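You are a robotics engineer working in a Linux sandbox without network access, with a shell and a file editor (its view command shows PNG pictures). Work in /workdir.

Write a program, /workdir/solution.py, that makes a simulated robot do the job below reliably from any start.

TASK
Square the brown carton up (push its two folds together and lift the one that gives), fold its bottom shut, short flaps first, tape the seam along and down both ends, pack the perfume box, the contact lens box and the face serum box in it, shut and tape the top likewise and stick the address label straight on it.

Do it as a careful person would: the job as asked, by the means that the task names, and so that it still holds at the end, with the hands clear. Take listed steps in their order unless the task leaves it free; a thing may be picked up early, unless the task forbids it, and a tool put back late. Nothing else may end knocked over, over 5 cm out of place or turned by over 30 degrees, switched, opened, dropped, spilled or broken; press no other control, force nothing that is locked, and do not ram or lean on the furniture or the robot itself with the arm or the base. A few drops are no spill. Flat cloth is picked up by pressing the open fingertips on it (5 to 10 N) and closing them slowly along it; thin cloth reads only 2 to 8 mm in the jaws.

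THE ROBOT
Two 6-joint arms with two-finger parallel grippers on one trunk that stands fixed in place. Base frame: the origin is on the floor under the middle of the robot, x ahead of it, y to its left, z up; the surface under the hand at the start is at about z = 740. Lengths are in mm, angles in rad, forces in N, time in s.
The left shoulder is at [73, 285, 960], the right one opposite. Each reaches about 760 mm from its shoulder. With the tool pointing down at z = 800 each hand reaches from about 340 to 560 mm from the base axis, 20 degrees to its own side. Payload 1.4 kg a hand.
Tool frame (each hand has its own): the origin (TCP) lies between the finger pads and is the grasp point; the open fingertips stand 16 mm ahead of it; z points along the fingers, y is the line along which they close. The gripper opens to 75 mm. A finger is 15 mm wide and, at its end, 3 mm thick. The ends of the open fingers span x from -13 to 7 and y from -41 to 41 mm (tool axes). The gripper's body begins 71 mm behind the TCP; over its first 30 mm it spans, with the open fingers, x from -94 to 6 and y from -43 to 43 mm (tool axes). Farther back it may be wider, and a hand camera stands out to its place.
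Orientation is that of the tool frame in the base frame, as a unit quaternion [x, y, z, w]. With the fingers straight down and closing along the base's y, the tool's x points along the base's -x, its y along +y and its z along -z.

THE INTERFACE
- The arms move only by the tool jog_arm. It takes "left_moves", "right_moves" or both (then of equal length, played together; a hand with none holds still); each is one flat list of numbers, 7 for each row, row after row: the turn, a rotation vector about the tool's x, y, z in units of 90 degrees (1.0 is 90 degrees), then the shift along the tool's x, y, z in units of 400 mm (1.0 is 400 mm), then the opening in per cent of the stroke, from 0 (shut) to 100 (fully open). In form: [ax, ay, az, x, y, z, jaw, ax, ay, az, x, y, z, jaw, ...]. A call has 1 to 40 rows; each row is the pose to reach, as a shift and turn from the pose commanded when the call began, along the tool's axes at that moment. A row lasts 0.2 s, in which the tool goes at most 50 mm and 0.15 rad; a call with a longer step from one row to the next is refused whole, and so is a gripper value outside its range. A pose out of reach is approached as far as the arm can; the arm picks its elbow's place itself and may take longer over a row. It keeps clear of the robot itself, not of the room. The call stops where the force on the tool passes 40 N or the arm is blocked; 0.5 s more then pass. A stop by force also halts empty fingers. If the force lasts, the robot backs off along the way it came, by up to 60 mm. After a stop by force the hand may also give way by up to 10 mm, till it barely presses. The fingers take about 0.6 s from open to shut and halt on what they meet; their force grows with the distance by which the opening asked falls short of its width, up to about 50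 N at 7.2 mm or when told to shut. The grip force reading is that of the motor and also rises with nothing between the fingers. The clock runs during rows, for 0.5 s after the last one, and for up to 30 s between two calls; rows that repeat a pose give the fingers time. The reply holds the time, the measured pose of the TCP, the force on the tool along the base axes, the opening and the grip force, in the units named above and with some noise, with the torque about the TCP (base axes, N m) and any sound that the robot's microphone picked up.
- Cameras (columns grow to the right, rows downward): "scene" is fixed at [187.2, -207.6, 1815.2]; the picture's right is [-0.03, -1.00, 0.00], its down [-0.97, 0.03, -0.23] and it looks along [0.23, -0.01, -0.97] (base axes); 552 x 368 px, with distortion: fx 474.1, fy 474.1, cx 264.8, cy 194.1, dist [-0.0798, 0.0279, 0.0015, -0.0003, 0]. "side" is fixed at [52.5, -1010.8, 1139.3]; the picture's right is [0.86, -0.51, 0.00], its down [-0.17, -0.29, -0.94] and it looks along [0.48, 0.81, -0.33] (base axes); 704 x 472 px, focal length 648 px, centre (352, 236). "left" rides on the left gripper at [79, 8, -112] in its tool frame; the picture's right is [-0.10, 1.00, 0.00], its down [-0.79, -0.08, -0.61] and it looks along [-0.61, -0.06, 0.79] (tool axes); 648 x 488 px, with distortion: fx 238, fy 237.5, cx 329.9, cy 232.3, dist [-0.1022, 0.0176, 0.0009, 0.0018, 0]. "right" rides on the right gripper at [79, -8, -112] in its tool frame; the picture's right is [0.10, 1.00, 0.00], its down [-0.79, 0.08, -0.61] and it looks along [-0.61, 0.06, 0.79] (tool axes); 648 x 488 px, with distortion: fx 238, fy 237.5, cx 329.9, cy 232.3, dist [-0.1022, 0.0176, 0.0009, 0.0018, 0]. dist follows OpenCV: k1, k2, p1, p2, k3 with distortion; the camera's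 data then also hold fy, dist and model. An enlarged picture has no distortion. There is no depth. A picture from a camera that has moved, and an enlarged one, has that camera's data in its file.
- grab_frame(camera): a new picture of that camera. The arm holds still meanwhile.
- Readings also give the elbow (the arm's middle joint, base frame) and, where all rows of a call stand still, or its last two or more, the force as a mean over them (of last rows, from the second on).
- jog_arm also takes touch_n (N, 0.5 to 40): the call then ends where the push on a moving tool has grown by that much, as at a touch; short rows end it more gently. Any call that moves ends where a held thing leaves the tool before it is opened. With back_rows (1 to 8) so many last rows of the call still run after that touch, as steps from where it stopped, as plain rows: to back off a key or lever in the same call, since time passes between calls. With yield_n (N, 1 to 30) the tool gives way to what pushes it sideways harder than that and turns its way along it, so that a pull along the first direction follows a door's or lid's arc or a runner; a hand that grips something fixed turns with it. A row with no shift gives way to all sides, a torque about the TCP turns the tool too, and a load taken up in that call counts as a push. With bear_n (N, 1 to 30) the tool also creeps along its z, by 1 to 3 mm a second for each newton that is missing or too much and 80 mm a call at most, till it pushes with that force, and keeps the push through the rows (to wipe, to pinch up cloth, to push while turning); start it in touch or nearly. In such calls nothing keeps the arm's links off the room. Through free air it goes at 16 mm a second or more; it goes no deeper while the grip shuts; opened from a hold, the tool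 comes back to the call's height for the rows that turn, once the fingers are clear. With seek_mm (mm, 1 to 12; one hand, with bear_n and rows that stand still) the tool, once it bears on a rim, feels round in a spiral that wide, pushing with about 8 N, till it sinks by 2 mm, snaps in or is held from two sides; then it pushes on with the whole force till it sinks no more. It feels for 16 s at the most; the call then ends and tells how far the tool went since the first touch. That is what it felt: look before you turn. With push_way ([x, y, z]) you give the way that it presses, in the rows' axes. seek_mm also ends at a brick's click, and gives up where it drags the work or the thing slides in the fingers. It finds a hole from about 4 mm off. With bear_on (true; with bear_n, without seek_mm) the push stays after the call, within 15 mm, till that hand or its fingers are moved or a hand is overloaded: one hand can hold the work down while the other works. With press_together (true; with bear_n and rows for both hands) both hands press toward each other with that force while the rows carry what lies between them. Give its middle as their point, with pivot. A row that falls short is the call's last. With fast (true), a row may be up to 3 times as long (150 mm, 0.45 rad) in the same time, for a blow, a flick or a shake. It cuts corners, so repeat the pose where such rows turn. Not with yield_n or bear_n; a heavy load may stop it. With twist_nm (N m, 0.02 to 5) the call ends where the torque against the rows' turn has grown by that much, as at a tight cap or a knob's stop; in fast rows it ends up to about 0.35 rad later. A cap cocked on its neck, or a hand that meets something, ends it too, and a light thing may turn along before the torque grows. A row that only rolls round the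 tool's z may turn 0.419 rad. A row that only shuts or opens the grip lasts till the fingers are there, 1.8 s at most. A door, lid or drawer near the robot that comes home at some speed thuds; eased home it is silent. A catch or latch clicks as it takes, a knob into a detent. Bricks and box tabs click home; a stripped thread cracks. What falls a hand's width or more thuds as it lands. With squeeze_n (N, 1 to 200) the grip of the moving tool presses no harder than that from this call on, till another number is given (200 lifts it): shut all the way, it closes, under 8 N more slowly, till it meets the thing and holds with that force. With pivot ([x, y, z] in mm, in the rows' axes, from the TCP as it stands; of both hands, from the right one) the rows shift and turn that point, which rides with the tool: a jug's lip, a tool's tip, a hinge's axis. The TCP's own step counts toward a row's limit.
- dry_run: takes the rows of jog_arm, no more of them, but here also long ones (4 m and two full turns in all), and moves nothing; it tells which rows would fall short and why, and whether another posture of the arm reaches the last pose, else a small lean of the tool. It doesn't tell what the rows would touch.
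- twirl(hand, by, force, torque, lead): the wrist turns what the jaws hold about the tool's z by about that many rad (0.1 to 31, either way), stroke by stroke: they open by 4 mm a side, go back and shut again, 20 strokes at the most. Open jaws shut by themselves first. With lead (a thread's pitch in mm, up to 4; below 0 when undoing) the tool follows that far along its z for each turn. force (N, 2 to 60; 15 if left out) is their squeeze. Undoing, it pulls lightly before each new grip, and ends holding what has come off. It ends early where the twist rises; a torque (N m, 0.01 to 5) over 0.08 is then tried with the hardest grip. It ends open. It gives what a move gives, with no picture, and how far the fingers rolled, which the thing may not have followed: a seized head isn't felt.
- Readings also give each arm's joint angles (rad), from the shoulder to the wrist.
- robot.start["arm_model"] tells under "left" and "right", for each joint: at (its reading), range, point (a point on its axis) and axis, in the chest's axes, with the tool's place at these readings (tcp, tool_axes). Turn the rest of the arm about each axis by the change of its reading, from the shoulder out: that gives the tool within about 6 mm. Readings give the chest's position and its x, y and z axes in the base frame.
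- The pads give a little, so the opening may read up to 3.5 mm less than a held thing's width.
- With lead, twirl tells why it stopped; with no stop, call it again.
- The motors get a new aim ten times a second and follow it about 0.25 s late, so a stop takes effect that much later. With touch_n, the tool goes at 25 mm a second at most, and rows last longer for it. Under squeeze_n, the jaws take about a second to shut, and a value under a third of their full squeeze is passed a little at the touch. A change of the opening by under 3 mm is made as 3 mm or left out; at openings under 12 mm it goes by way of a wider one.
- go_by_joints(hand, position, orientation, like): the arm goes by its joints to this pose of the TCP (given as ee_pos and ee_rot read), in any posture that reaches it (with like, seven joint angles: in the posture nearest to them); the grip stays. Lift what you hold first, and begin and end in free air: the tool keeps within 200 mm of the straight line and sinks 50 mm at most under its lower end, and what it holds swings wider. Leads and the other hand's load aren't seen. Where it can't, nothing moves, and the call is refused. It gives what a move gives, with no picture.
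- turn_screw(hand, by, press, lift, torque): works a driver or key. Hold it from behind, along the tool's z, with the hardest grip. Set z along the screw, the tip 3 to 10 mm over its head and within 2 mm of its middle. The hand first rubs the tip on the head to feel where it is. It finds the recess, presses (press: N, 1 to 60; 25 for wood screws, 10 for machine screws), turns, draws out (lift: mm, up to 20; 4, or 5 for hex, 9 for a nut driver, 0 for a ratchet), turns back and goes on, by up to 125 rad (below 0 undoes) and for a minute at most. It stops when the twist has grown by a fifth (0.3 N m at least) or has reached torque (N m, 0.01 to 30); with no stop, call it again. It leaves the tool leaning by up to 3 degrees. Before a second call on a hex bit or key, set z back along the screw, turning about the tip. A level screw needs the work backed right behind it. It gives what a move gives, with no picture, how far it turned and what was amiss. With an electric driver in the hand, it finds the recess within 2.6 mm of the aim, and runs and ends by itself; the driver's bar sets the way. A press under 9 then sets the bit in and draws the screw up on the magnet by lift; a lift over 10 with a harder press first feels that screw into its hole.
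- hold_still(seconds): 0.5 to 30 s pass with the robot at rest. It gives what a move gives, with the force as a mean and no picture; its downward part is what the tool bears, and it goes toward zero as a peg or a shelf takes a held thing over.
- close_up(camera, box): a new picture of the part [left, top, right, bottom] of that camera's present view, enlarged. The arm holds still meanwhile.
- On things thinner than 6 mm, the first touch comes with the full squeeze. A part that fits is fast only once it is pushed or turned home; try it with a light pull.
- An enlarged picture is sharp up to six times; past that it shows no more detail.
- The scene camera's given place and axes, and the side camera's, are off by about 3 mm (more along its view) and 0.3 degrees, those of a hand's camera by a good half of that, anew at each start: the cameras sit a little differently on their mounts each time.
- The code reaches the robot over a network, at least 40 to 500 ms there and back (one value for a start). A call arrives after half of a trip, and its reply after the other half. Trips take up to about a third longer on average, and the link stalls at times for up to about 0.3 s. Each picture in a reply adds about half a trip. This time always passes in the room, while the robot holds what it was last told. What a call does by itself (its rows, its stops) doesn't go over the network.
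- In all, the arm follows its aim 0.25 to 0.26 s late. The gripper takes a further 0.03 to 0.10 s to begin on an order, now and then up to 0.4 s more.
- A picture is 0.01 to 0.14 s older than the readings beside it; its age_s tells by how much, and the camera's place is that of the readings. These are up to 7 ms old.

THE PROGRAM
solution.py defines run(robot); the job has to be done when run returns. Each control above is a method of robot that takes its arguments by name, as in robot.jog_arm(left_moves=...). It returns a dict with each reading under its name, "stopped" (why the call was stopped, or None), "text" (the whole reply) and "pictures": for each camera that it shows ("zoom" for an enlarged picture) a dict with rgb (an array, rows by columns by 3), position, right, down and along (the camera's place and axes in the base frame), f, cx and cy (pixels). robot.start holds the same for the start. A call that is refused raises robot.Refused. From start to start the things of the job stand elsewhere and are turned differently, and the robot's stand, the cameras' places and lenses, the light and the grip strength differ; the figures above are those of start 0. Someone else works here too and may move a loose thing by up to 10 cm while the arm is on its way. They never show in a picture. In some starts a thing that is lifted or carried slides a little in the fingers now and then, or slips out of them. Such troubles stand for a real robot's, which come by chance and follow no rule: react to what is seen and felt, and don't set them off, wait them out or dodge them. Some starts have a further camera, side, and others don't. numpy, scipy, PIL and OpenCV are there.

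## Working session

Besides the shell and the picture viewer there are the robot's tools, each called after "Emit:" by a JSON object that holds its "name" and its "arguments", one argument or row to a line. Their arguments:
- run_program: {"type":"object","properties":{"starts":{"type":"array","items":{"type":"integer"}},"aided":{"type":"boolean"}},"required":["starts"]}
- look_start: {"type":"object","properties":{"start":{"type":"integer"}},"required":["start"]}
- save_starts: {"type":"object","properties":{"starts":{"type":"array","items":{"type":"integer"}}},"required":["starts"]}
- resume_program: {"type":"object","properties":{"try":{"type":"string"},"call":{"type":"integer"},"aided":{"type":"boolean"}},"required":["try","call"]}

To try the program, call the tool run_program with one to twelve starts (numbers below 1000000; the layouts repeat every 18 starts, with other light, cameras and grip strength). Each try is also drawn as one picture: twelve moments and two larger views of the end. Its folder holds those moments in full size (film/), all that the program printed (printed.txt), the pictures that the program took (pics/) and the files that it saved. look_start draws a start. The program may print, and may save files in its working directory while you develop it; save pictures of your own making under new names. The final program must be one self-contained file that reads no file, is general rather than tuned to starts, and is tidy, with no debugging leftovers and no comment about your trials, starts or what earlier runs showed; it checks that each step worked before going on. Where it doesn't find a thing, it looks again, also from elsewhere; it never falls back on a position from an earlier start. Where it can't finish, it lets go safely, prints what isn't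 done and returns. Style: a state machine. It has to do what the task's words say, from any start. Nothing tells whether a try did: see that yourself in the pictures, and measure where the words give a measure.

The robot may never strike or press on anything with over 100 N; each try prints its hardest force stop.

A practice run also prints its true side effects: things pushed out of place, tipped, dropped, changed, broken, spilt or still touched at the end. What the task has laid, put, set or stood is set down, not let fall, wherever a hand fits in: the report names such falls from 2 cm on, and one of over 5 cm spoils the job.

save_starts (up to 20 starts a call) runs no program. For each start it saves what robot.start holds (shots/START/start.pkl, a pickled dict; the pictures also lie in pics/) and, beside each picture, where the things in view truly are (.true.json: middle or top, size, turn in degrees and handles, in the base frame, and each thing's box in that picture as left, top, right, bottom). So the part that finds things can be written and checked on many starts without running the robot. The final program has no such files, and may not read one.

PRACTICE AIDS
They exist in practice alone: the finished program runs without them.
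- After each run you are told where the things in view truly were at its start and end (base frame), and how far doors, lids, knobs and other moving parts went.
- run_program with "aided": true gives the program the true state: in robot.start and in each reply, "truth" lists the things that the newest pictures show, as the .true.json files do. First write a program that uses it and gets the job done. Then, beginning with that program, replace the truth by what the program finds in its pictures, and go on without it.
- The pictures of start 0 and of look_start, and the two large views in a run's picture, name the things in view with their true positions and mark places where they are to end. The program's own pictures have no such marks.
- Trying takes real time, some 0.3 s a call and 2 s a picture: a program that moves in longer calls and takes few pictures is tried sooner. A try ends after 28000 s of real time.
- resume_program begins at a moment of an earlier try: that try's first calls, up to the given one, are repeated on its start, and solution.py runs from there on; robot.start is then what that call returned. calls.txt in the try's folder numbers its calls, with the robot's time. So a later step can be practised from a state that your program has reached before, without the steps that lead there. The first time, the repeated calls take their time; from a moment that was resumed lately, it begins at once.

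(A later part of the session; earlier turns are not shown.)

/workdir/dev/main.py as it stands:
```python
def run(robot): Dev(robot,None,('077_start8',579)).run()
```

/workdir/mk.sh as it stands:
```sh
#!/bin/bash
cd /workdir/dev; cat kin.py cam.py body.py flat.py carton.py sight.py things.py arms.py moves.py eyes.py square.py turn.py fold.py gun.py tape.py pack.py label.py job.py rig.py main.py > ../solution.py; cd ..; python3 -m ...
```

```bash
cd /workdir; cat dev/arms.py dev/moves.py dev/body.py dev/carton.py
```

```text
# ---------------------------------------------------------------- moving the arms

HANDS = (LEFT, RIGHT)
OTHER = {LEFT: RIGHT, RIGHT: LEFT}
STROKE = 75.0
STIFFNESS = vec(370, 370, 280, 20, 16, 15) * 1000
BODY = [block(30, 0, 0, (260, 850, 125))] + [block(*MOUNT[h][:2], 0, (104, 92, 250)) for h in HANDS]
TOP = pose(np.eye(3), (900, 0, TABLE - 50)), vec(780, 1500, 50)


class Trouble(Exception):
    """A step can't go on as planned."""


class Spent(Trouble):
    """A step has failed too often."""


def down(yaw=0.0, pitch=0.0, roll=0.0):
    """Tool axes pointing down, turned by yaw; the fingers lean outward by pitch and to the left by roll (degrees)."""
    return rot(Z, yaw * DEG) @ rot(Y, -pitch * DEG) @ rot(X, roll * DEG) @ np.diag([-1.0, 1, -1])


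PARK = {LEFT: pose(down(72), (160, 600, 975)), RIGHT: pose(down(-72), (160, -600, 975))}


def placed(R, point, on_tool=TIP):
    """The tool pose with axes R that puts a point of the tool at a given place."""
    return pose(R, np.asarray(point, float) - R @ np.asarray(on_tool, float))


class Arms:
    """Both arms, in true poses: what the motors read is corrected by each arm's joint offsets and shift."""

    def __init__(self, robot):
        self.robot, self.reading = robot, robot.start
        self.fix = {h: np.zeros(9) for h in HANDS}
        self.sent = {h: self.raw(h) for h in HANDS}
        self.jaw = {h: 100.0 for h in HANDS}
        self.load = {h: None for h in HANDS}
        self.random = np.random.default_rng(0)
        self.heard = ""
        self.adrift = set()
        self.guard = None

    def raw(self, hand):
        return pose(Rot.from_quat(self.reading[hand + "_ee_rot"]).as_matrix(), self.reading[hand + "_ee_pos"])

    def joints(self, hand):
        return np.delete(np.array(self.reading[hand + "_joint angles"], float), 2)

    def true(self, hand, T, fix=None):
        fix = self.fix[hand] if fix is None else fix
        return shifted(chain(hand, solve(hand, T)[0] + fix[:6])[0], fix[6:])

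    def solve(self, hand, T):
        """The motors' angles for a true pose, and their distance from the joints' ends."""
        q, margin = solve(hand, shifted(T, -self.fix[hand][6:]))
        own = q - self.fix[hand][:6]
        return own, min(margin, np.min(own - Q_LOW), np.min(Q_HIGH - own))

    def forward(self, hand, q):
        return shifted(chain(hand, q + self.fix[hand][:6])[0], self.fix[hand][6:])

    def at(self, hand):
        return self.true(hand, self.raw(hand))

    def aim(self, hand):
        return self.true(hand, self.sent[hand])

    def miss(self, hand, T=None):
        """How far the fingertips are from where they are aimed, or from where they would be with the tool at T."""
        return apply(self.at(hand), TIP) - apply(self.aim(hand) if T is None else T, TIP)

    def gap(self, hand):
        return float(self.reading[hand + "_finger_gap"])

    def force(self, hand):
        return np.array(self.reading.get(hand + "_mean force", self.reading[hand + "_wrist_force"]), float)

    def balls(self, hand, T=None, gap=None):
        T = self.at(hand) if T is None else T
        return balls_at(hand, T, self.gap(hand) if gap is None else gap, self.load[hand])

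    def rest(self, seconds=0.5):
        self.reading = self.robot.hold_still(seconds=seconds)

    def play(self, paths, jaws=None, **options):
        """Plays true poses as rows. Returns why it was stopped, or None."""
        self.jaw.update(jaws or {})
        count = max(map(len, paths.values()))
        raws = {}
        for hand, path in paths.items():
            solved = [self.solve(hand, T) for T in path]
            if min(margin for _, margin in solved) < 0:
                raise Trouble(f"the {hand} hand can't reach that far")
            raws[hand] = [chain(hand, q)[0] for q, _ in solved]
            raws[hand] += raws[hand][-1:] * (count - len(path))
        for first in range(0, count, 40):
            rows = {}
            for hand, path in raws.items():
                steps = [inv(self.sent[hand]) @ T for T in path[first:first + 40]]
                rows[hand + "_moves"] = [float(v) for D in steps
                                         for v in (*rotvec(D[:3, :3]) / (np.pi / 2), *D[:3, 3] / 400, self.jaw[hand])]
            self.reading = self.robot.jog_arm(**rows, **options)
            self.heard += "".join(line for line in self.reading["text"].split("\n") if "heard" in line)
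            self.sent.update({hand: path[:first + 40][-1] for hand, path in raws.items()})
            if self.reading["stopped"]:
                self.sent = {h: self.raw(h) for h in HANDS}
                return self.reading["stopped"]
            if "out of reach" in self.reading["text"]:
                self.adrift.update(raws)
                lost = [h for h in raws if apart(self.sent[h], self.raw(h))[0] > 20]
                self.sent.update({h: self.raw(h) for h in lost})
                if lost:
                    raise Trouble("an arm fell short of its way")
        return None

    def regain(self, hand):
        """After a row that fell short the robot's aim isn't known; in free air this gives it a known one."""
        if hand in self.adrift:
            T = self.sent[hand]
            self.reading = self.robot.go_by_joints(
                hand=hand, position=T[:3, 3].tolist(), orientation=Rot.from_matrix(T[:3, :3]).as_quat().tolist(),
                like=list(self.reading[hand + "_joint angles"]))
            self.adrift.discard(hand)

    def follow(self, ways, speed=150.0, spin=0.5, jaws=None, **options):
        """Takes each hand from its aim through its poses, all in step, setting off and arriving gently."""
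        count = max(map(len, ways.values()))
        ways = {h: [self.aim(h)] + list(w) + list(w[-1:]) * (count - len(w)) for h, w in ways.items()}
        times = [0.0]
        for i in range(count):
            need = 1e-4
            for hand, way in ways.items():
                far, turn = apart(way[i], way[i + 1])
                swing = np.abs(self.solve(hand, way[i])[0] - self.solve(hand, way[i + 1])[0]).max()
                need = max(need, far / min(speed, 220), turn / min(spin, 0.65), swing / 0.8)
            times.append(times[-1] + need)
        rows = int(np.ceil(times[-1] / 0.2)) + (1 if times[-1] > 0.4 else 0)
        pace = np.ones(rows)
        pace[[0, -1]] = 0.5
        moments = np.interp(np.cumsum(pace) / pace.sum() * times[-1], times, np.arange(count + 1))
        legs = np.minimum(moments.astype(int), count - 1)
        paths = {h: [blend(w[i], w[i + 1], m - i) for i, m in zip(legs, moments)] for h, w in ways.items()}
        return self.play(paths, jaws, **options)

    def move(self, hand, *way, **options):
        return self.follow({hand: way}, **options)

    def shift(self, hand, by, **options):
        return self.move(hand, shifted(self.aim(hand), np.asarray(by, float)), **options)

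    def back_off(self, hand, way=None):
        """Draws the hand back from where it stands, along its fingers unless another way is given, as far as it can."""
        T = self.at(hand)
        way = -T[:3, 2] if way is None else way
        stops = takewhile(lambda P: self.solve(hand, P)[1] > 0.01, [shifted(T, d * way) for d in (0, 15, 30, 45, 60)])
        if apart(T, PARK[hand])[0] > 60:
            self.move(hand, self.aim(hand), *stops, speed=60)

    def grip(self, hand, opening, **options):
        """Opens or shuts the fingers to so many mm."""
        return self.play({hand: [self.aim(hand)]}, {hand: float(np.clip(opening / STROKE * 100, 0, 100))}, **options)

    def settle(self, goals, within=0.6, tries=3):
        """Trims the aims till the hands are read at their goals."""
        for _ in range(tries):
            off = {h: T for h, T in goals.items()
                   if apart(T, self.at(h))[0] > within or apart(T, self.at(h))[1] > within / 100}
            if not off:
                return
            self.follow({h: [T @ inv(self.at(h)) @ self.aim(h)] for h, T in off.items()})

    def levers(self, hand, T, on_tool):
        """Joint torques (N mm) for each newton along the base axes at a point of the tool."""
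        _, points, axes = chain(hand, self.solve(hand, T)[0] + self.fix[hand][:6])
        return np.cross(axes, apply(T, on_tool) - self.fix[hand][6:] - points)

    def exerting(self, hand, T, *pushes):
        """The aim at which the soft arm stands at T while it exerts these (point of the tool, force)."""
        torque = sum(self.levers(hand, T, point) @ force for point, force in pushes)
        return self.forward(hand, self.solve(hand, T)[0] + torque / STIFFNESS)

    def felt(self, hand, on_tool, *known):
        """The force that the tool exerts at a point, besides the known ones, judged by how the joints give way."""
        T = self.at(hand)
        give = self.solve(hand, self.aim(hand))[0] - self.solve(hand, T)[0]
        give -= sum(self.levers(hand, T, point) @ force for point, force in known) / STIFFNESS
        return np.linalg.lstsq(self.levers(hand, T, on_tool) / STIFFNESS[:, None], give, rcond=None)[0]

    def press_through(self, ways, speed=50.0):
        """Leads loaded hands through poses, adding to each pose what the arm has given way so far."""
        for goals in zip(*ways.values()):
            aims = {}
            for hand, T in zip(ways, goals):
                give = self.solve(hand, self.aim(hand))[0] - self.solve(hand, self.at(hand))[0]
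                aims[hand] = [self.forward(hand, self.solve(hand, T)[0] + give)]
            stopped = self.follow(aims, speed)
            if stopped:
                return stopped
        return None

    def room(self, hand, T, boxes, others, gap=None):
        """How far hand, load and arm stay from the boxes, the table, the trunk and the other arm's balls."""
        balls = self.balls(hand, T, gap)
        return min(clearance(balls, boxes + [TOP] + BODY), ball_clearance(balls, others) - 10, own_clearance(hand, T, balls))

    def route(self, hand, goal, boxes, keep=20.0):
        """Poses that lead the hand by its joints to the goal, clear of everything."""
        others = self.balls(OTHER[hand])
        start = self.aim(hand)
        (first, _), (last, margin) = self.solve(hand, start), self.solve(hand, goal)
        if margin < 0:
            raise Trouble(f"the {hand} hand can't reach that far")
        ends = [(T, self.room(hand, T, boxes, others)) for T in (start, goal)]
        if ends[1][1] < 0:
            raise Trouble(f"no room for the {hand} hand there")

        def poses(a, b):
            n = int(np.abs(b - a).max() / 0.05) + 1
            return [self.forward(hand, a + (b - a) * (i + 1) / n) for i in range(n)]

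        def clear(a, b):
            way = poses(a, b)
            for T in way[len(way) // 2::2] + way[::2]:
                need = min([keep] + [room - 2 + 0.15 * apart(T, end)[0] for end, room in ends])
                if self.room(hand, T, boxes, others) < need:
                    return False
            return True

        def lifted(T, q):
            ups = [self.solve(hand, shifted(T, dz * Z + dx * X)) for dz in (60, 130, 210, 300) for dx in (0, -60)]
            return [q] + [up for up, margin in ups if margin > 0.02 and clear(q, up)]

        def length(stops):
            return sum(np.abs(b - a).max() for a, b in zip(stops[:-1], stops[1:]))

        def joined(stops):
            return [T for a, b in zip(stops[:-1], stops[1:]) for T in poses(a, b)]

        if clear(first, last):
            return poses(first, last)
        outs, ins = lifted(start, first), lifted(goal, last)
        for stops in sorted(([first, a, b, last] for a in outs for b in ins), key=length):
            if clear(stops[1], stops[2]):
                return joined(stops)
        for attempt in range(150):
            a, b = outs[self.random.integers(len(outs))], ins[self.random.integers(len(ins))]
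            via = np.clip((a + b) / 2 + self.random.normal(0, 0.25 + attempt / 200, 6), Q_LOW + 0.15, Q_HIGH - 0.15)
            same = np.abs(self.solve(hand, self.forward(hand, via))[0] - via).max() < 1e-3
            way = joined([first, a, via, b, last]) if same and clear(a, via) and clear(via, b) else None
            if way and min(self.solve(hand, T)[1] for T in way) > 0:
                return way
        raise Trouble(f"no clear way for the {hand} hand")

    def travel(self, hand, goal, boxes, keep=20.0, guarded=True):
        """Takes the hand to a pose, and lets the guard see whether the work is still where it was."""
        stopped = self.follow({hand: self.route(hand, goal, boxes, keep)}, 220, 0.65)
        if stopped:
            raise Trouble(f"the {hand} hand was stopped on its way: {stopped}")
        if guarded and self.guard:
            self.guard()

# ---------------------------------------------------------------- choosing postures

Posture = namedtuple("Posture", "spare at")


def choices(*ranges):
    """All combinations, those of early entries first."""
    indices = sorted(product(*(range(len(r)) for r in ranges)), key=sum)
    return [tuple(r[i] for r, i in zip(ranges, index)) for index in indices]


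def score(arms, hand, steps, gap, others, enough, beat):
    """The least of reach margin (in half degrees) and clearance (mm) over steps: (pose, boxes to avoid, boxes the tip may touch)."""
    worst = enough
    for T, _, _ in steps:
        worst = min(worst, arms.solve(hand, T)[1] / DEG * 2 - 6)
        if worst <= beat:
            return worst
    for T, avoid, touch in steps:
        balls = arms.balls(hand, T, gap)
        depth = (balls[:, :3] - T[:3, 3]) @ T[:3, 2] + balls[:, 3]
        hind = balls[(depth < -12) | (np.arange(len(balls)) >= 2 * len(FINGER))]
        worst = min(worst, clearance(balls, avoid + BODY), clearance(hind, touch + [TOP]), own_clearance(hand, T, balls))
        if others is not None:
            worst = min(worst, ball_clearance(balls, others) - 10)
        if worst <= beat:
            break
    return worst


def choose(arms, hand, at, options, steps, gap, enough, others=None):
    """Of the postures at(option, ...), the first whose steps have enough room, else the one with most."""
    top = Posture(-np.inf, None)
    for option in options:
        posture = partial(at, option)
        spare = score(arms, hand, steps(posture), gap, others, enough, top.spare)
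        if spare > top.spare:
            top = Posture(spare, posture)
        if spare >= enough:
            break
    return top


def need(posture, what, least=0.0):
    """A posture's poses, if it has room."""
    if posture.spare < least:
        raise Trouble(f"no room to {what}")
    return posture.at


def leaning(away, lean, x):
    """Tool axes pointing down, the hand leaning by so many degrees toward a level direction."""
    return frame(-Z * np.cos(lean * DEG) - away * np.sin(lean * DEG), x)


def carton_room(K, boxes):
    """How far the carton stays from the boxes."""
    points = np.vstack([apply(T, RIM[::2] * half) for T, half in K.panels()])
    return clearance(np.column_stack([points, np.full(len(points), BOARD / 2)]), boxes + BODY)


def bearing(arms, hand, T, force):
    """The aim for T, taken to the height that the fingertips have now, at which they exert that force."""
    return arms.exerting(hand, shifted(T, arms.miss(hand, T)[2] * Z), (TIP, force))


def touch_down(arms, goals, force):
    """Lowers the fingertips till they bear on something with that force."""
    for _ in range(8):
        before = [arms.at(h)[2, 3] for h in goals]
        arms.follow({h: [bearing(arms, h, T, -force * Z)] for h, T in goals.items()}, 30)
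        if max(z - arms.at(h)[2, 3] for z, h in zip(before, goals)) < 0.3:
            return
    raise Trouble("the fingertips met nothing")

# ---------------------------------------------------------------- shapes and clearance

TABLE = 740.0
TIP = vec(0, 0, 16)
# Balls (x, y, z, radius) in the tool frame; a finger's y counts from its inner face.
FINGER = np.array([
    (3, 1.5, 14, 2), (-6, 1.5, 14, 2), (2, 3, 0, 4), (-10, 3, 4, 3), (-21, 3, -2, 3), (0, 6, -15, 6), (-17, 5, -16, 6),
    (-34, 4, -16, 4), (-2, 9, -32, 8), (-22, 8, -33, 9), (-48, 5, -31, 5), (-3, 17, -50, 9), (-25, 12, -50, 11),
    (-48, 8, -49, 9), (-66, 5, -43, 6), (-82, 4, -50, 6), (-98, 3, -53, 6)], float)
PALM = np.array(
    [(x, y, -74, 13) for x in (-6, -31, -57, -83) for y in (-31, 0, 31)]
    + [(-44, 0, z, 31) for z in (-95, -118, -142, -166)] + [(-84, 0, -96, 16)]
    + [(x, 0, -122, 8) for x in (-5, 15, 35, 55)] + [(85, 0, -120, 23)], float)


def hand_balls(gap):
    one = FINGER + vec(0, gap / 2, 0, 0)
    return np.vstack([one, one * vec(1, -1, 1, 1), PALM])


def arm_balls(hand, q):
    _, p, axes = chain(hand, q)
    away = SIDE[hand] * axes[4]
    balls = [np.r_[p[4] + 46 * away, 34], np.r_[(p[3] + p[4]) / 2 + 30 * away, 32], np.r_[p[3], 42]]
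    balls += [np.r_[p[2] + s * (p[3] - p[2]), 42] for s in (0, 0.2, 0.4, 0.6, 0.8)]
    return np.array(balls)


def balls_at(hand, T, gap, load=None):
    """The balls of hand, load and arm with the tool at T, in the base frame."""
    b = hand_balls(gap) if load is None else np.vstack([hand_balls(gap), load])
    return np.vstack([np.column_stack([apply(T, b[:, :3]), b[:, 3]]), arm_balls(hand, solve(hand, T)[0])])


def box_distance(T, half, balls):
    d = np.abs((balls[:, :3] - T[:3, 3]) @ T[:3, :3]) - half
    return np.linalg.norm(np.maximum(d, 0), axis=1) + np.minimum(d.max(1), 0) - balls[:, 3]


def clearance(balls, boxes):
    return min([box_distance(T, half, balls).min() for T, half in boxes], default=999.0)


def ball_clearance(a, b):
    return (np.linalg.norm(a[:, None, :3] - b[None, :, :3], axis=2) - a[:, None, 3] - b[None, :, 3]).min()


def own_clearance(hand, T, balls):
    """How far the hand and wrist stay from their own upper arm."""
    _, p, _ = chain(hand, solve(hand, T)[0])
    return ball_clearance(balls[:-5], np.array([np.r_[p[1] + s * (p[2] - p[1]), 36] for s in (0, 0.2, 0.4, 0.6)]))


def block(x, y, yaw, size, foot=TABLE):
    """An upright box as (pose of its middle, half sizes)."""
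    return pose(rot(Z, yaw), (x, y, foot + size[2] / 2)), np.array(size, float) / 2

# ---------------------------------------------------------------- the opened carton

LONG, WIDE, BOARD, FLAP = 210.0, 150.0, 3.6, 76.8
BOTTOM, LID = -1, 1
END_NAMES = {BOTTOM: "bottom", LID: "top"}
WALL_HALF, FLAP_HALF = (50.4, 46.8), (102.5, 72.0)
HALF = vec(LONG / 2 + BOARD, WALL_HALF[0] + BOARD / 2, WIDE / 2 + BOARD)


class Carton:
    """Pose and shape. Its frame: origin in the middle, x along the long walls, y toward the lid, z from wall 0 to wall 2.

    Walls 0 and 2 are the long ones, 1 (at +x) and 3 the short ones. skew is the angle between walls 0 and 3;
    flaps[end][wall] is 0 in line with the wall and 90 degrees when shut.
    """

    def __init__(self, T, skew=np.pi / 2, flaps=None):
        self.T, self.skew = T, skew
        self.flaps = {end: np.zeros(4) if flaps is None else np.array(flaps[end], float) for end in (BOTTOM, LID)}

    def copy(self, T=None):
        return Carton(self.T if T is None else T, self.skew, self.flaps)

    def wall(self, i):
        """The middle of a wall's board, its direction round the carton and its outward normal, in the carton's frame."""
        slant = vec(np.cos(self.skew), 0, np.sin(self.skew))
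        along = (X, slant, -X, -slant)[i]
        out = vec(along[2], 0, -along[0])
        middle = (-WIDE / 2 * slant, LONG / 2 * X, WIDE / 2 * slant, -LONG / 2 * X)[i]
        return middle + BOARD / 2 * out, along, out

    def flap(self, end, i, angle=None):
        """The middle of a flap's crease, the crease's direction, the flap's direction and its outer normal."""
        middle, along, out = self.wall(i)
        a = self.flaps[end][i] if angle is None else angle
        return (middle + end * WALL_HALF[i % 2] * Y, along,
                end * Y * np.cos(a) - out * np.sin(a), out * np.cos(a) + end * Y * np.sin(a))

    def panels(self):
        """Walls, bottom flaps and lid flaps as boxes in the base frame."""
        boxes = []
        for i in range(4):
            middle, along, out = self.wall(i)
            boxes.append((pose(np.column_stack([along, np.cross(out, along), out]), middle),
                          vec((LONG, WIDE)[i % 2] / 2, WALL_HALF[i % 2], BOARD / 2)))
        for end in (BOTTOM, LID):
            for i in range(4):
                crease, along, way, out = self.flap(end, i)
                boxes.append((pose(np.column_stack([along, np.cross(out, along), out]), crease + way * FLAP / 2),
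                              vec(FLAP_HALF[i % 2], FLAP / 2, BOARD / 2)))
        return [(self.T @ T, half) for T, half in boxes]

    def without(self, *flaps):
        """The panels but for some flaps, each given as (end, wall), and walls, each given as (0, wall)."""
        gone = [{0: 0, BOTTOM: 4, LID: 8}[end] + i for end, i in flaps]
        return [box for k, box in enumerate(self.panels()) if k not in gone]

    @property
    def middle(self):
        return self.T[:3, 3]

    @property
    def left(self):
        """The level direction along the long walls, toward the robot's left."""
        return unit(self.T[:3, 0] * (1, 1, 0)) * np.sign(self.T[1, 0])

    @property
    def far(self):
        return np.cross(self.left, Z)

    @property
    def yaw(self):
        return np.arctan2(self.far[1], self.far[0]) / DEG

    @property
    def lying(self):
        return abs(self.T[2, 1]) < 0.5

    @property
    def upper(self):
        """The end that points up."""
        return LID if self.T[2, 1] > 0 else BOTTOM

    def facing(self, way):
        """The wall that faces that way."""
        return max(range(4), key=lambda i: self.T[:3, :3] @ self.wall(i)[2] @ way)

    def moved(self, x, y, yaw):
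        """The same carton at another place on the table."""
        return self.copy(pose(rot(Z, (yaw - self.yaw) * DEG) @ self.T[:3, :3], (x, y, self.T[2, 3])))

    def set_down(self, T=None):
        """The carton turned as T, and resting on the table."""
        T = self.T if T is None else T
        low = min(B[2, 3] - np.abs(B[2, :3]) @ half for B, half in self.copy(T).panels())
        return self.copy(shifted(T, (TABLE - low) * Z))
```

```bash
cd /workdir; echo 'def run(robot): Dev(robot).run()' > dev/main.py; ./mk.sh; (OMP_NUM_THREADS=1 timeout 3000 python3 dev/fake.py > /tmp/fake_all.txt 2>&1 &); cat dev/turn.py dev/fold.py
```

```text
# ---------------------------------------------------------------- carrying the carton between the fingertips

TIP_CORNERS = np.array([(x, y, 16) for x in (-8, 5) for y in (-3, 3)], float)
CLAMP = 14.0


def on_end_wall(hand, point, yaw, lean, way, gap=0):
    """Shut fingertips at the hand's end of the carton, on the axis through a point."""
    far, left = rot(Z, yaw * DEG + 1e-9).T[:2]
    own = SIDE[hand] * left
    away = own * np.cos(way * DEG) - far * np.sin(way * DEG)
    R = leaning(away, lean, np.cross(Z, away) * SIDE[hand])
    corner = TIP_CORNERS[np.argmax(TIP_CORNERS @ R.T @ (1e-3 * R[:, 0] - own))]
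    return placed(R, point + own * (HALF[0] + gap), corner)


def clamping(arms, hand, T, yaw, force):
    return arms.exerting(hand, T, (TIP, -force * SIDE[hand] * rot(Z, yaw * DEG + 1e-9)[:, 1]))


def tumbled(K):
    """The carton with its near side turned up."""
    return K.set_down(turned(K.T, K.left, np.pi / 2, K.middle))


def carry_way(K, N):
    """The carton's states on the way from K to N, and the point in it that the fingertips' axis goes through.

    To lay the carton down, that axis is near one long wall: the carton's own weight tips it while it is lifted,
    and it comes down on the arc round its lid's lower edge.
    """
    stations = [K.moved(*(K.middle + s * (N.middle - K.middle))[:2], K.yaw + s * (N.yaw - K.yaw)) for s in (0, 0.5, 1)]
    if K.lying == N.lying:
        return [K, *[M.copy(shifted(M.T, 20 * Z)) for M in stations], N], K.T[:3, :3].T @ (28 * Z)
    hub = K.T[:3, :3].T @ (-38 * K.far - 6 * Z)
    edge = N.middle - (WALL_HALF[0] + FLAP) * N.far - HALF[2] * Z
    landing = [N.copy(turned(N.T, N.left, 1e-9 - a * DEG, edge)) for a in (30, 20, 10, 0)]
    first, last = apply(K.T, hub) + 15 * K.far, apply(landing[0].T, hub) + 8 * Z
    first[2] = last[2]
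    hanging = [K.copy(placed(rot(M.left, tilt * DEG) @ M.T[:3, :3], first + s * (last - first), hub))
               for M, s, tilt in zip(stations, (0, 0.5, 1), (55, 80, 80))]
    return [K, *hanging, *landing], hub


def carry_posture(arms, K, N, hand, boxes):
    """at(station, gap) for carrying the carton from K to N."""
    way, hub = carry_way(K, N)

    def at(option, n, gap=0):
        return on_end_wall(hand, apply(way[n].T, hub), way[n].yaw, *option, gap)

    def steps(at):
        return ([(at(n, 22), boxes + way[n].panels(), []) for n in (0, -1)]
                + [(at(n), boxes, way[n].panels()) for n in (0, 2, -1)]
                + [(clamping(arms, hand, at(n), way[n].yaw, CLAMP), [], []) for n in (1, 3)])

    return choose(arms, hand, at, choices((42, 48, 36, 55, 62), (15, 0, 30, 45, -15)), steps, 0, 8)


def carry_spare(arms, K, N, boxes):
    room = min(carton_room(M, boxes) for M in carry_way(K, N)[0][1:])
    return min(room - 3, *(carry_posture(arms, K, N, h, boxes).spare - 2 for h in HANDS))


def carry(arms, K, N, boxes):
    """Lifts the carton between the two hands and sets it down as N."""
    way, _ = carry_way(K, N)
    at = {h: need(carry_posture(arms, K, N, h, boxes), "carry the carton") for h in HANDS}

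    def go(stations, force, speed, gap=0):
        arms.follow({h: [clamping(arms, h, at[h](n, gap), way[n].yaw, force) for n in stations] for h in HANDS}, speed, 0.4)
        note("carry", stations, force, *[arms.miss(h, at[h](stations[-1], gap)) @ rot(Z, way[stations[-1]].yaw * DEG + 1e-9) for h in HANDS]); SNAP and snap(arms, K.middle + 30 * Z, stations)

    for hand in HANDS:
        arms.grip(hand, 0, squeeze_n=200)
        arms.travel(hand, at[hand](0, 22), boxes + K.panels(), keep=12)
    go([0], 0, 40)
    go([0], CLAMP, 30)
    go([1], CLAMP, 30)
    go([2, 3], CLAMP, 70)
    go(range(4, len(way)), CLAMP, 40)
    go([-1], 0, 40)
    go([-1], 0, 50, 22)

# ---------------------------------------------------------------- standing the open carton up by a flap

HOOK_BEND = 22.0


def flap_way(K, N, pitch):
    """The carton's states, as (carton, bend of the pinched flap): tipped on its far edge by a finger, then carried."""
    if K.lying:
        end = -int(np.sign(K.T[:3, 1] @ K.far))
        crease, _, way, out = K.flap(-end, K.facing(-Z))
        edge = apply(K.T, crease + FLAP * way * (abs(way[1]) > 0.5) + BOARD / 2 * out)
        tilt = max(pitch - HOOK_BEND, 1)
        hooked = [(K.copy(turned(K.T, K.left, a * DEG + 1e-9, edge)), a - pitch) for a in (0, tilt / 2, tilt)]
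    else:
        hooked, tilt = [(K, 0)] * 3, 90
    way = []
    for s in (0.02, 0.12, 0.25, 0.4, 0.55, 0.7, 0.85, 1):
        M = K.set_down(blend(hooked[-1][0].T, N.T, s))
        way.append((M.copy(shifted(M.T, 9 * Z)), min(0, tilt + s * (90 - tilt) - pitch)))
    return hooked + way + [(N, 0)]


def flap_posture(arms, K, N, hand, boxes):
    """A pinch on a long flap that takes the carton from K to N; at(station, back)."""
    end, i = N.upper, N.facing(N.far if K.lying else -N.far)
    ways = {pitch: flap_way(K, N, pitch) for pitch in ((30, 40, 50) if K.lying else (0,))}
    rooms = {pitch: min(carton_room(M, boxes) for M, _ in way[2:]) for pitch, way in ways.items()}

    def at(option, n, back=0):
        pitch, lean, aside, flip = option
        M, bend = ways[pitch][n]
        angle = K.flaps[end][i] + (bend * DEG if n > 2 else 0)
        crease, along, way, out = M.flap(end, i, angle)
        rim = crease + way * FLAP
        _, _, way, out = M.flap(end, i, K.flaps[end][i] + bend * DEG)
        own = along * np.sign(M.T[:3, :3] @ along @ K.left) * SIDE[hand]
        z = -way * np.cos(lean * DEG) - own * np.sin(lean * DEG)
        under = (20, 28, 28)[n] if n < 3 and K.lying else 0
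        return M.T @ placed(frame(z, flip * own), rim + way * (back - 28) + own * aside + out * under)

    def steps(at):
        stations = [(0, 55)] + [(n, 0) for n in (0, 2, 4, 6, 8, 10, 11)] + [(11, 45)]
        return [(at(n, back), boxes, ways[at.args[0][0]][n][0].without((end, i))) for n, back in stations]

    options = choices([p for p in ways if rooms[p] > 3], (35, 45, 25, 55), (40, 55, 20), (1, -1))
    return choose(arms, hand, at, options, steps, 50, 10)


def flap_spare(arms, K, N, boxes):
    return max(flap_posture(arms, K, N, h, boxes).spare for h in HANDS) - 2


def carry_by_flap(arms, K, N, boxes):
    """Takes the open carton by a long flap and stands it down as N."""
    postures = {h: flap_posture(arms, K, N, h, boxes) for h in HANDS}
    hand = max(HANDS, key=lambda h: postures[h].spare)
    at = need(postures[hand], "take the carton by a flap")
    note("by flap", hand, at.args[0], postures[hand].spare)
    arms.grip(hand, 60, squeeze_n=200)
    arms.travel(hand, at(0, 55), boxes + K.panels(), keep=10)
    arms.move(hand, at(0), at(1), at(2), speed=50)
    arms.grip(hand, 0, squeeze_n=30)
    if not 0.6 < arms.gap(hand) < 6:
        raise Trouble(f"the {hand} hand didn't get hold of the flap")
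    if arms.move(hand, *[at(n) for n in range(3, 11)], speed=70, spin=0.4):
        raise Trouble("the carton left the hand or met something")
    arms.move(hand, at(11), speed=25)
    arms.grip(hand, 40, squeeze_n=200)
    arms.move(hand, at(11, 45), speed=60)

# ---------------------------------------------------------------- folding one end

OVERFOLD, ROLLED, GABLE, HALF_SHUT = 150.0, 78.0, 45.0, 30.0


def hold_posture(arms, K, hand, boxes):
    """A pinch from above on the near long flap; at(bend, back)."""
    end, i = K.upper, K.facing(-K.far)

    def at(option, bend, back=0):
        lean, aside, flip = option
        crease, along, way, _ = K.flap(end, i, bend * DEG)
        own = along * np.sign(K.T[:3, :3] @ along @ K.left) * SIDE[hand]
        z = -way * np.cos(lean * DEG) - own * np.sin(lean * DEG)
        return K.T @ placed(frame(z, flip * own), crease + way * (FLAP - 32 + back) + own * aside)

    def steps(at):
        now = K.flaps[end][i] / DEG
        return [(at(*step), boxes, K.without((end, i))) for step in ((now, 50), (now, 0), (-17, 0))]

    return choose(arms, hand, at, choices((35, 45, 25, 55), (40, 55, 25), (1, -1)), steps, 40, 15)


def splay_posture(arms, K, boxes, others):
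    """The right fingertips inside the far long flap; at(gap, radius)."""
    end, i = K.upper, K.facing(K.far)

    def at(option, gap, radius=55):
        lean, pitch, spin, aside = option
        crease, _, way, out = K.flap(end, i)
        R = rot(K.left, -pitch * DEG) @ leaning(-K.left, lean, -K.left) @ rot(Z, -spin * DEG)
        return placed(R, apply(K.T, crease + way * radius - out * (BOARD / 2 + 2 + gap)) - K.left * aside, (-1.5, 0, 16))

    def steps(at):
        return [(at(30, 95), boxes + K.panels(), []), (at(20), boxes, K.without((end, i))),
                (at(-25), boxes, K.without((end, i))), (at(-70, 43), [], [])]

    options = choices((20, 10, 30), (25, 35, 15), (0, 20, -20, 40, -40), (20, 0, 35))
    return choose(arms, RIGHT, at, options, steps, 0, 12, others)


def short_posture(arms, K, hand, boxes, others):
    """Fingertips on a short flap, close to the held long one; at(bend, gap, inset)."""
    end, own = K.upper, SIDE[hand] * K.left
    i, near = K.facing(own), K.facing(-K.far)
    square = K.copy()
    square.skew = np.pi / 2
    square.T = shifted(K.T, K.T[:3, :3] @ (K.wall(near)[0] - square.wall(near)[0]))

    def at(option, bend, gap=0, inset=9):
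        first, last, pitch, spin = option
        crease, _, way, out = square.flap(end, i, bend * DEG)
        lean = np.interp(bend, (0, 90, OVERFOLD), (first, last, 4))
        inset = np.interp(bend, (60, 120), (inset, 20))
        R = rot(K.left, -pitch * DEG) @ leaning(own, lean, -K.far) @ rot(Z, spin * DEG * SIDE[hand])
        return placed(R, apply(square.T, crease + way * 55 + out * (BOARD / 2 + 1.5 + gap)) + K.far * (inset - WIDE / 2), (5, 0, 16))

    def steps(at):
        rest = square.without((end, i), (end, near), (0, near))
        return [(at(0, 30, 20), boxes + K.panels(), [])] + [(at(b), boxes, rest) for b in np.linspace(0, OVERFOLD, 5)]

    return choose(arms, hand, at, choices((40, 30, 50), (25, 15, 30), (-3, -8, 0), (0, 8, -8)), steps, 0, 8, others)


def corner_posture(arms, K, i, boxes, goal=ROLLED):
    """The left hand's pinch on the corner of a long flap; at(bend, back, carton)."""
    end = K.upper

    def at(lean, bend, back=0, carton=K):
        crease, along, way, _ = K.flap(end, i, bend * DEG)
        own = along * np.sign(K.T[:3, :3] @ along @ K.left)
        R = frame(-way * np.cos(lean * DEG) - own * np.sin(lean * DEG), -way)
        return carton.T @ placed(R, crease + way * 56 + own * (FLAP_HALF[0] - 22), (0, 0, 10 + back))

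    def steps(at):
        now, rest = K.flaps[end][i] / DEG, K.without((end, i))
        return ([(at(now, 45), boxes, rest), (at(GABLE, 45), boxes, rest)]
                + [(at(b), boxes, rest) for b in np.linspace(now, goal, 4)])

    return choose(arms, LEFT, at, (80, 72, 86, 64), steps, 4, 6)


def shorts_spare(arms, K, boxes):
    """The least room that the hands have in folding the upper short flaps of a carton that stands there."""
    spare = []
    for hand in HANDS:
        hold = hold_posture(arms, K, hand, boxes)
        others = arms.balls(hand, hold.at(-5), 4)
        spare += [hold.spare - 8, short_posture(arms, K, OTHER[hand], boxes, others).spare - 4]
        if hand == LEFT:
            spare.append(splay_posture(arms, K, boxes, others).spare - 6)
        if min(spare) < -10:
            break
    return min(spare)


def longs_spare(arms, K, boxes):
    """The same for the long flaps that are still upright."""
    K, spare = K.copy(), np.inf
    for i in (K.facing(-K.far), K.facing(K.far)):
        if K.flaps[K.upper][i] < HALF_SHUT * DEG:
            spare = min(spare, corner_posture(arms, K, i, boxes).spare)
            K.flaps[K.upper][i] = GABLE * DEG
    return spare


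def pinch(arms, hand, above, on, boxes, opening, squeeze):
    """Takes the board between the fingers."""
    arms.grip(hand, opening, squeeze_n=200)
    arms.travel(hand, above, boxes, keep=12)
    arms.move(hand, on, speed=70)
    arms.grip(hand, 0, squeeze_n=squeeze)
    note("pinch", hand, arms.gap(hand), arms.miss(hand))
    if not 0.6 < arms.gap(hand) < 6:
        arms.grip(hand, opening, squeeze_n=200)
        arms.move(hand, above, speed=70)
        raise Trouble(f"the {hand} hand didn't get hold of the flap")


def splay(arms, K, hold, boxes):
    """Bends both long flaps outward, so that the short ones pass between them."""
    at = need(splay_posture(arms, K, boxes, arms.balls(LEFT)), "bend the far flap outward")
    arms.grip(RIGHT, 0, squeeze_n=200)
    arms.travel(RIGHT, at(30, 95), boxes + K.panels(), keep=10, guarded=False)
    arms.move(RIGHT, at(15), at(0), speed=60)
    push = [shifted(at(0), d * K.far - d * d / 400 * Z) for d in np.linspace(20, 70 if K.upper == BOTTOM else 58, 4)]
    arms.follow({RIGHT: push, LEFT: [hold(b) for b in (-8, -11, -14, -17)]}, speed=50)
    note("splayed", arms.miss(RIGHT), arms.miss(LEFT))
    arms.follow({RIGHT: push[2::-1] + [at(15), at(30, 95)], LEFT: [hold(b) for b in (-14, -11, -8, -5)]}, speed=70)
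    K.flaps[K.upper][K.facing(K.far)] = -2 * DEG


def fold_short(arms, K, hand, boxes):
    """Pushes a short flap well into the carton and keeps it there, so that it springs back to about level."""
    at = need(short_posture(arms, K, hand, boxes, arms.balls(OTHER[hand])), "fold a short flap")
    i = K.facing(SIDE[hand] * K.left)
    now = min(K.flaps[K.upper][i] / DEG, 70)
    arms.grip(hand, 0, squeeze_n=200)
    arms.travel(hand, at(now, 30, 20), boxes + K.panels(), keep=10, guarded=False)
    for first, last in ((now, 45), (max(now, 45), 90), (90, OVERFOLD)):
        if first < last:
            arms.move(hand, *[at(b) for b in np.linspace(first, last, 5)], speed=50)
            note("short", last, arms.miss(hand), arms.felt(hand, TIP))
    arms.rest(10)
    arms.move(hand, at(130), at(110), at(90), at(70), at(55, 25), speed=60)
    K.flaps[K.upper][i] = 87 * DEG


def fold_shorts(arms, K, hand, boxes):
    """One hand holds the carton by the near long flap while the other folds the short flap on its side."""
    end, near = K.upper, K.facing(-K.far)
    hold = need(hold_posture(arms, K, OTHER[hand], boxes), "hold the carton")
    now = K.flaps[end][near] / DEG
    pinch(arms, OTHER[hand], hold(now, 50), hold(now), boxes + K.panels(), 45, 30)
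    arms.move(OTHER[hand], hold(-5), speed=40)
    K.flaps[end][near] = -5 * DEG
    try:
        if hand == RIGHT:
            splay(arms, K, hold, boxes)
        fold_short(arms, K, hand, boxes)
    finally:
        arms.move(OTHER[hand], hold(-2), speed=40)
        arms.grip(OTHER[hand], 40, squeeze_n=200)
        arms.move(OTHER[hand], hold(-2, 50), speed=80)
        K.flaps[end][near] = -2 * DEG


def fold_long(arms, K, i, boxes):
    """Rolls a long flap down by its corner, so far that it stays half shut."""
    at = need(corner_posture(arms, K, i, boxes), "fold a long flap", -3)
    now = K.flaps[K.upper][i] / DEG
    pinch(arms, LEFT, at(now, 45), at(now), boxes + K.panels(), 30, 35)
    for bend in (12, 24, 36, 48, 60, 70, ROLLED, ROLLED):
        if bend > now:
            arms.press_through({LEFT: [at(bend)]})
            note("long", bend, arms.miss(LEFT), arms.miss(LEFT, at(bend)))
    arms.rest(8)
    arms.press_through({LEFT: [at(65), at(55), at(48)]})
    arms.move(LEFT, at(GABLE), speed=40)
    arms.grip(LEFT, 22, squeeze_n=200)
    arms.move(LEFT, at(GABLE, 45), speed=60)
    K.flaps[K.upper][i] = GABLE * DEG
```

```bash
cd /workdir; cat dev/tape.py dev/label.py; cat /tmp/fake_all.txt
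```

```text
# ---------------------------------------------------------------- taping

PAST_END, TAIL, HEELED = HALF[0] + 12, 46.0, 60.0


def gun_at(K, s, u, beta):
    """The gun with its roller s to the left of the carton's middle and u over its top, tilted by beta from hanging."""
    nose = -Z * np.cos(beta * DEG) - K.left * np.sin(beta * DEG)
    return placed(frame(-K.far, nose), K.middle + s * K.left + (HALF[1] + u) * Z, ROLLER)


def straddle_posture(arms, K, boxes):
    """The open left hand astride the seam; at(height)."""

    def at(lean, up):
        return placed(leaning(K.left, lean, K.left), K.middle + 60 * K.left + (WALL_HALF[0] + BOARD / 2 + up) * Z, (5, 0, 16))

    return choose(arms, LEFT, at, (35, 45, 25), lambda at: [(at(up), boxes, []) for up in (70, 0)], 75, 12)


def pin_posture(arms, K, grip, boxes):
    """The left fingertips on the far flap, out of the gun's way; at(height)."""
    sweep = np.vstack([arms.balls(RIGHT, gun_at(K, *stop) @ grip, 22) for stop in
                       ((0, 12, 0), (50, 12, 10), (100, 5, 30), (125, 10, 46), (120, -55, 50), (125, -55, 15))])

    def at(option, up):
        s, lean, way, spin = option
        away = K.left * np.cos(way * DEG) + K.far * np.sin(way * DEG)
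        return placed(leaning(away, lean, away) @ rot(Z, spin * DEG), K.middle + s * K.left + 56 * K.far + (HALF[1] + up) * Z, (3, 0, 16))

    options = choices((20, 0, 40), (45, 38), (45, 60, 75), (-45, -70, -90))
    return choose(arms, LEFT, at, options, lambda at: [(at(up), boxes, []) for up in (30, -12)], 0, 20, sweep)


def taping_spare(arms, K, boxes):
    """The least room that the hands have in taping a carton that stands there."""
    held, arms.load[RIGHT] = arms.load[RIGHT], carried(TAPING_GRIP, GUN_BALLS)
    stops = ((-160, -45, -30), (-PAST_END, -TAIL, -30), (-PAST_END, 25, -15), (-60, 12, -6), (0, 12, 0), (45, 12, 10), (95, 12, 30),
             (PAST_END + 10, 15, 50), (PAST_END - 25, -TAIL, HEELED), (PAST_END, -TAIL, 26), (HALF[0] + 45, 60, 15))
    steps = [(gun_at(K, *stop) @ TAPING_GRIP, boxes, []) for stop in stops]
    wrist = max(arms.solve(RIGHT, T)[0][4] for T, _, _ in steps) / DEG
    spare = [score(arms, RIGHT, steps, 22, None, 20, -np.inf) - 8, 2 * (163 - wrist)]
    if min(spare) > -10:
        spare += [straddle_posture(arms, K, boxes).spare - 6, pin_posture(arms, K, TAPING_GRIP, boxes).spare - 10]
    arms.load[RIGHT] = held
    return min(spare)


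class Taper:
    """Lays one strip with the gun in the right hand, from the right end wall over the seam to the left one.

    A stop of the roller is (s, u, beta, along, up): its place as in gun_at, and its push in newtons.
    """

    def __init__(self, arms, eyes, K, grip, boxes):
        self.arms, self.eyes, self.K, self.grip, self.boxes = arms, eyes, K, grip, boxes
        self.axes = np.column_stack([K.far, K.left, Z])
        self.aside = 0.0

    def aim(self, s, u, beta, along=0, up=0):
        pushes = (GUN_WEIGHT[0], GUN_WEIGHT[1] * Z), (ROLLER, along * self.K.left + up * Z)
        T = shifted(gun_at(self.K, s, u, beta), self.aside * self.K.far) @ self.grip
        return self.arms.exerting(RIGHT, T, *[(apply(inv(self.grip), p), force) for p, force in pushes])

    def lead(self, *stop, speed=30):
        """Takes the roller to a stop and tells where it got to: beyond the seam, to the left, above the top."""
        arms = self.arms
        if arms.move(RIGHT, self.aim(*stop), speed=speed):
            raise Trouble("the tape gun met something")
        where = (apply(arms.at(RIGHT) @ inv(self.grip), ROLLER) - self.K.middle) @ self.axes - HALF[1] * Z
        self.aside -= 0.4 * np.clip(where[0], -6, 6)
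        self.grip = check_grip(arms, self.eyes, self.grip)
        G = arms.at(RIGHT) @ inv(self.grip)
        where = (apply(G, ROLLER) - self.K.middle) @ self.axes - HALF[1] * Z
        0 and note("roller", np.round(stop).astype(int), where, (G[:3, 2] @ self.axes)[1:] / DEG, "grip", difference(TAPING_GRIP, self.grip)[1] / DEG, self.grip[[0, 2], 3], self.aside)
        return where

    def reach(self, s, u, beta, way, there):
        """Leads the roller on, against the tape's pull, till it is there."""
        for pull in (0.5, 2, 3.5, 5):
            if there(self.lead(s, u, beta, *np.multiply(way, pull))):
                return
        raise Trouble("the roller didn't get round the corner")

    def flatten(self):
        arms = self.arms
        at = need(straddle_posture(arms, self.K, self.boxes), "hold the flaps down")
        arms.grip(LEFT, STROKE, squeeze_n=200)
        arms.travel(LEFT, at(75), self.boxes + self.K.panels(), keep=10)
        for up, gap in ((40, 75), (28, 72), (18, 62), (9, 50), (3, 40), (0, 36)):
            arms.jaw[LEFT] = gap / STROKE * 100
            arms.press_through({LEFT: [at(up)]})
        arms.move(LEFT, arms.exerting(LEFT, arms.aim(LEFT), (TIP, -9 * Z)), speed=40)
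        note("flat", arms.miss(LEFT, at(0)) @ self.axes, arms.felt(LEFT, TIP) @ self.axes)
        self.K.flaps[self.K.upper][:] = np.pi / 2
        return at

    def stick(self):
        """Presses the tape's end on the right wall and rolls up it; the tape is heard once it holds."""
        for push in (6, 8, 11):
            self.lead(-PAST_END - 22, -TAIL, -30, speed=60)
            self.lead(-PAST_END - 10, -TAIL, -30, speed=60)
            self.arms.heard = ""
            self.lead(-PAST_END, -TAIL, -30, push, 0)
            self.lead(-PAST_END, -26, -26, push, 1)
            self.lead(-PAST_END, -8, -22, push - 1, 1.5)
            if "rip" in self.arms.heard:
                return
        raise Trouble("the tape didn't stick to the end wall")

    def pin(self):
        """Moves the left hand out of the seam's way, and holds the carton down with it."""
        arms = self.arms
        at = need(pin_posture(arms, self.K, self.grip, self.boxes), "hold the carton down")
        arms.grip(LEFT, 0)
        arms.travel(LEFT, at(30), self.boxes + self.K.panels(), keep=10, guarded=False)
        arms.move(LEFT, at(2), speed=50)
        before = arms.miss(LEFT, at(0))
        arms.move(LEFT, arms.exerting(LEFT, at(0), (TIP, -15 * Z)), speed=40)
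        sway = (arms.miss(LEFT, at(0)) - before) @ self.K.far
        note("pin", before @ self.axes, arms.miss(LEFT, at(0)) @ self.axes, arms.felt(LEFT, TIP) @ self.axes)
        if abs(sway) > 6 and self.K.upper == BOTTOM:
            self.K.T = shifted(self.K.T, sway * self.K.far)
        return at

    def cut(self):
        """Tips the gun till its blade bites."""
        self.arms.heard = ""
        for beta in (48, 40, 32, 24):
            blade = gun_at(self.K, 0, 0, beta)[:3, :3] @ (BLADE - ROLLER) @ self.K.left
            self.lead(HALF[0] + max(12, -blade), -TAIL, beta, -4.5, -1.5, speed=40)
            if "snap" in self.arms.heard:
                return

    def lay(self):
        arms = self.arms
        arms.travel(RIGHT, self.aim(-160, -TAIL, -30), self.boxes + self.K.panels(), keep=20)
        astride = self.flatten()
        self.grip = check_grip(arms, self.eyes, self.grip)
        self.stick()
        self.reach(-PAST_END, 20, -15, (0, 1), lambda where: where[2] > 15)
        self.reach(-100, 18, -12, (1, 0.3), lambda where: where[1] > -106 and where[2] > 11)
        for s in (-95, -72, -48, -24, 0):
            self.lead(s, 12, s / 10, 0.7, -7)
        arms.move(LEFT, shifted(astride(45), 15 * self.K.left), speed=60)
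        pin = self.pin()
        for s, beta in ((24, 5), (48, 12), (72, 21), (94, 30)):
            self.lead(s, 12, beta, 0.7, -7)
        self.lead(102, 13, 36, 0.7, 0)
        self.reach(PAST_END + 6, 13, 50, (1, 0), lambda where: where[1] > PAST_END + 2)
        self.reach(PAST_END + 6, -3, HEELED, (0.3, -1), lambda where: where[2] < 0)
        for u in (-10, -28, -TAIL):
            self.lead(PAST_END, u, HEELED, -6, -1.5)
        self.cut()
        self.lead(HALF[0] + 55, -TAIL, 30)
        self.lead(HALF[0] + 55, 60, 20, speed=60)
        arms.travel(RIGHT, self.aim(-100, 60, -10), self.boxes + self.K.panels(), keep=20, guarded=False)
        arms.move(LEFT, pin(30), speed=50)


def seam_taped(view, K):
    """The share of the seam's length along which the picture shows tape."""
    top = pose(frame(Z, K.left), K.middle + HALF[1] * Z)
    mask = view.mask(TAPE)
    return np.mean([shows(view, mask, face(top, s - 8, s + 8, -18, 18, 0))[0] > 0.5 for s in np.linspace(-90, 90, 10)])


def tail_taped(arms, eyes, K, hand, boxes):
    """The share of tape, as the hand's camera sees it, on the upper part of the end wall on its side."""
    own = SIDE[hand] * K.left
    wall = pose(frame(own, -Z), K.middle + HALF[0] * own + HALF[1] * Z)
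    eyes.go_looking(hand, wall[:3, 3] - 20 * Z, -own - 0.8 * Z, (200, 240, 170), boxes)
    view = eyes.look(hand)
    keep(view, "tail")
    return shows(view, view.mask(TAPE), face(wall, 6, 30, -16, 16, 0))[0]

# ---------------------------------------------------------------- the address label

BITE, DABS = 14.0, (40, 10, -18, -42)
# The pinch's way down, as (back, height), on which the drooping end touches first and then stays.
LAYING = ((-27, 90), (-27, 62), (-17, 48), (-9, 34), (-4, 20), (-2, 10), (-2, 5))
HANGING_LABEL = np.array([(x, 0, z, 22) for x in (-15, 15) for z in (35, 60, 85)], float)


def pinching_label(L, pitch, flip, back=0, up=0):
    """The fingers over and under the label's end, pointing down by pitch."""
    R = frame(L[:3, 0] * np.cos(pitch * DEG) - Z * np.sin(pitch * DEG), flip * L[:3, 1])
    return placed(R, apply(L, (BITE - LABEL_HALF[0] - back, 0, up)))


def label_place(K, hand):
    """Where the label belongs: along the seam, on the near flap, its pinched end toward the hand."""
    return pose(frame(Z, -SIDE[hand] * K.left), K.middle - 36 * K.far + HALF[1] * Z)


def smoothing_posture(arms, L, hand, K, boxes, others, span):
    """Fingertips on the label; at(x, height)."""
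    own = SIDE[hand] * K.left

    def at(option, x, up=0):
        lean, pitch, flip = option
        R = rot(K.left, -pitch * DEG) @ leaning(own, lean, flip * own)
        return placed(R, apply(L, (x, 0, up)), (5 if flip > 0 else -8, 0, 16))

    return choose(arms, hand, at, choices((35, 25, 45, 15), (0,), (1, -1)),
                  lambda at: [(at(x, up), boxes, []) for x in span for up in (30, 0)], 40, 12, others)


def label_posture(arms, L, K, hand, boxes):
    """The pinch that peels the label off its feeder and lays it on the carton; at(label, back, height)."""
    P = label_place(K, hand)

    def at(option, label, back=0, up=0):
        return pinching_label(label, *option, back, up)

    def steps(at):
        return ([(at(L, *stop), boxes + K.panels(), [feeder_box(L)]) for stop in ((45, 0), (0, 0), (0, 120))]
                + [(at(P, *stop), boxes + [feeder_box(L)], K.panels()) for stop in (LAYING[0], LAYING[-1], (40, 10))])

    return choose(arms, hand, at, choices((30, 38, 22), (1, -1)), steps, 26, 6)


def labelling_spare(arms, L, K, hand, boxes):
    pinch, P = label_posture(arms, L, K, hand, boxes), label_place(K, hand)
    if pinch.spare < -10:
        return pinch.spare
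    others = arms.balls(hand, pinch.at(P, *LAYING[-1]), 0)
    return min(pinch.spare - 1, smoothing_posture(arms, P, OTHER[hand], K, boxes + [feeder_box(L)], others, DABS[:2]).spare - 4,
               smoothing_posture(arms, P, OTHER[hand], K, boxes + [feeder_box(L)], None, DABS[2:]).spare - 4)


def peel(arms, hand, at, L, boxes):
    """Pinches the label's free end and lifts it off its feeder."""
    arms.grip(hand, 26, squeeze_n=200)
    arms.travel(hand, at(L, 45), boxes, keep=12)
    arms.move(hand, at(L, 8), speed=40)
    arms.settle({hand: at(L, 8)})
    arms.shift(hand, 8 * L[:3, 0], speed=40)
    arms.grip(hand, 0)
    note("label", arms.gap(hand))
    arms.move(hand, at(L, 0, 45), speed=30)
    arms.move(hand, at(L, 0, 120), speed=60)
    arms.load[hand] = HANGING_LABEL


def lay_label(arms, hand, at, K, boxes):
    """Lays the pinched label down; the other hand presses it on, before and after the pinch lets go."""
    P, other, around = label_place(K, hand), OTHER[hand], boxes + K.panels()
    way = [at(P, *stop) for stop in LAYING]
    arms.travel(hand, way[0], around, keep=20)
    arms.settle({hand: way[0]})
    arms.load[hand], trim = None, arms.aim(hand) @ inv(way[0])
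    arms.move(hand, *[trim @ T for T in way[1:]], speed=30)

    def dab(on, x, stay=False):
        arms.move(other, on(x, 12), on(x, 1), speed=40)
        touch_down(arms, {other: on(x)}, 7)
        if not stay:
            arms.move(other, on(x, 1), on(x, 12), speed=40)

    on = need(smoothing_posture(arms, P, other, K, boxes, arms.balls(hand), DABS[:2]), "press the label on")
    arms.grip(other, 36)
    arms.travel(other, on(DABS[0], 30), around, keep=12, guarded=False)
    dab(on, DABS[0])
    dab(on, DABS[1], stay=True)
    arms.shift(hand, 4 * Z, jaws={hand: 16})
    arms.rest()
    arms.shift(hand, -40 * P[:3, 0], speed=30)
    arms.shift(hand, 50 * Z)
    arms.travel(hand, PARK[hand], around, guarded=False)
    arms.move(other, on(DABS[1], 1), on(DABS[1], 12), speed=40)
    on = need(smoothing_posture(arms, P, other, K, boxes, None, DABS[2:]), "press the label on")
    for x in DABS[2:]:
        dab(on, x)
    arms.move(other, on(DABS[-1], 40))
0 cpu 12 sim 240 place 320 -183 L yaw 8 skew 2 [0 0 0 0] -14.2 | place 320 -183 L yaw 8 skew 2 [0 0 0 0] -14.2 | place 320 -183 L yaw 8 skew 2 [0 0 0 0] -14.2 | place 320 -183 L yaw 8 skew 2 [0 0 0 0] -14.2 | place 320 -183 L yaw 8 skew 2 [0 0 0 0] -14.2 | !! lay_ready I didn't manage to slide the carton ['attempt'] 132
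1 cpu 12 sim 507 aside face serum box [385. 305.] -1.4 | !! tape the carton didn't get to its place ['bring'] 238
```

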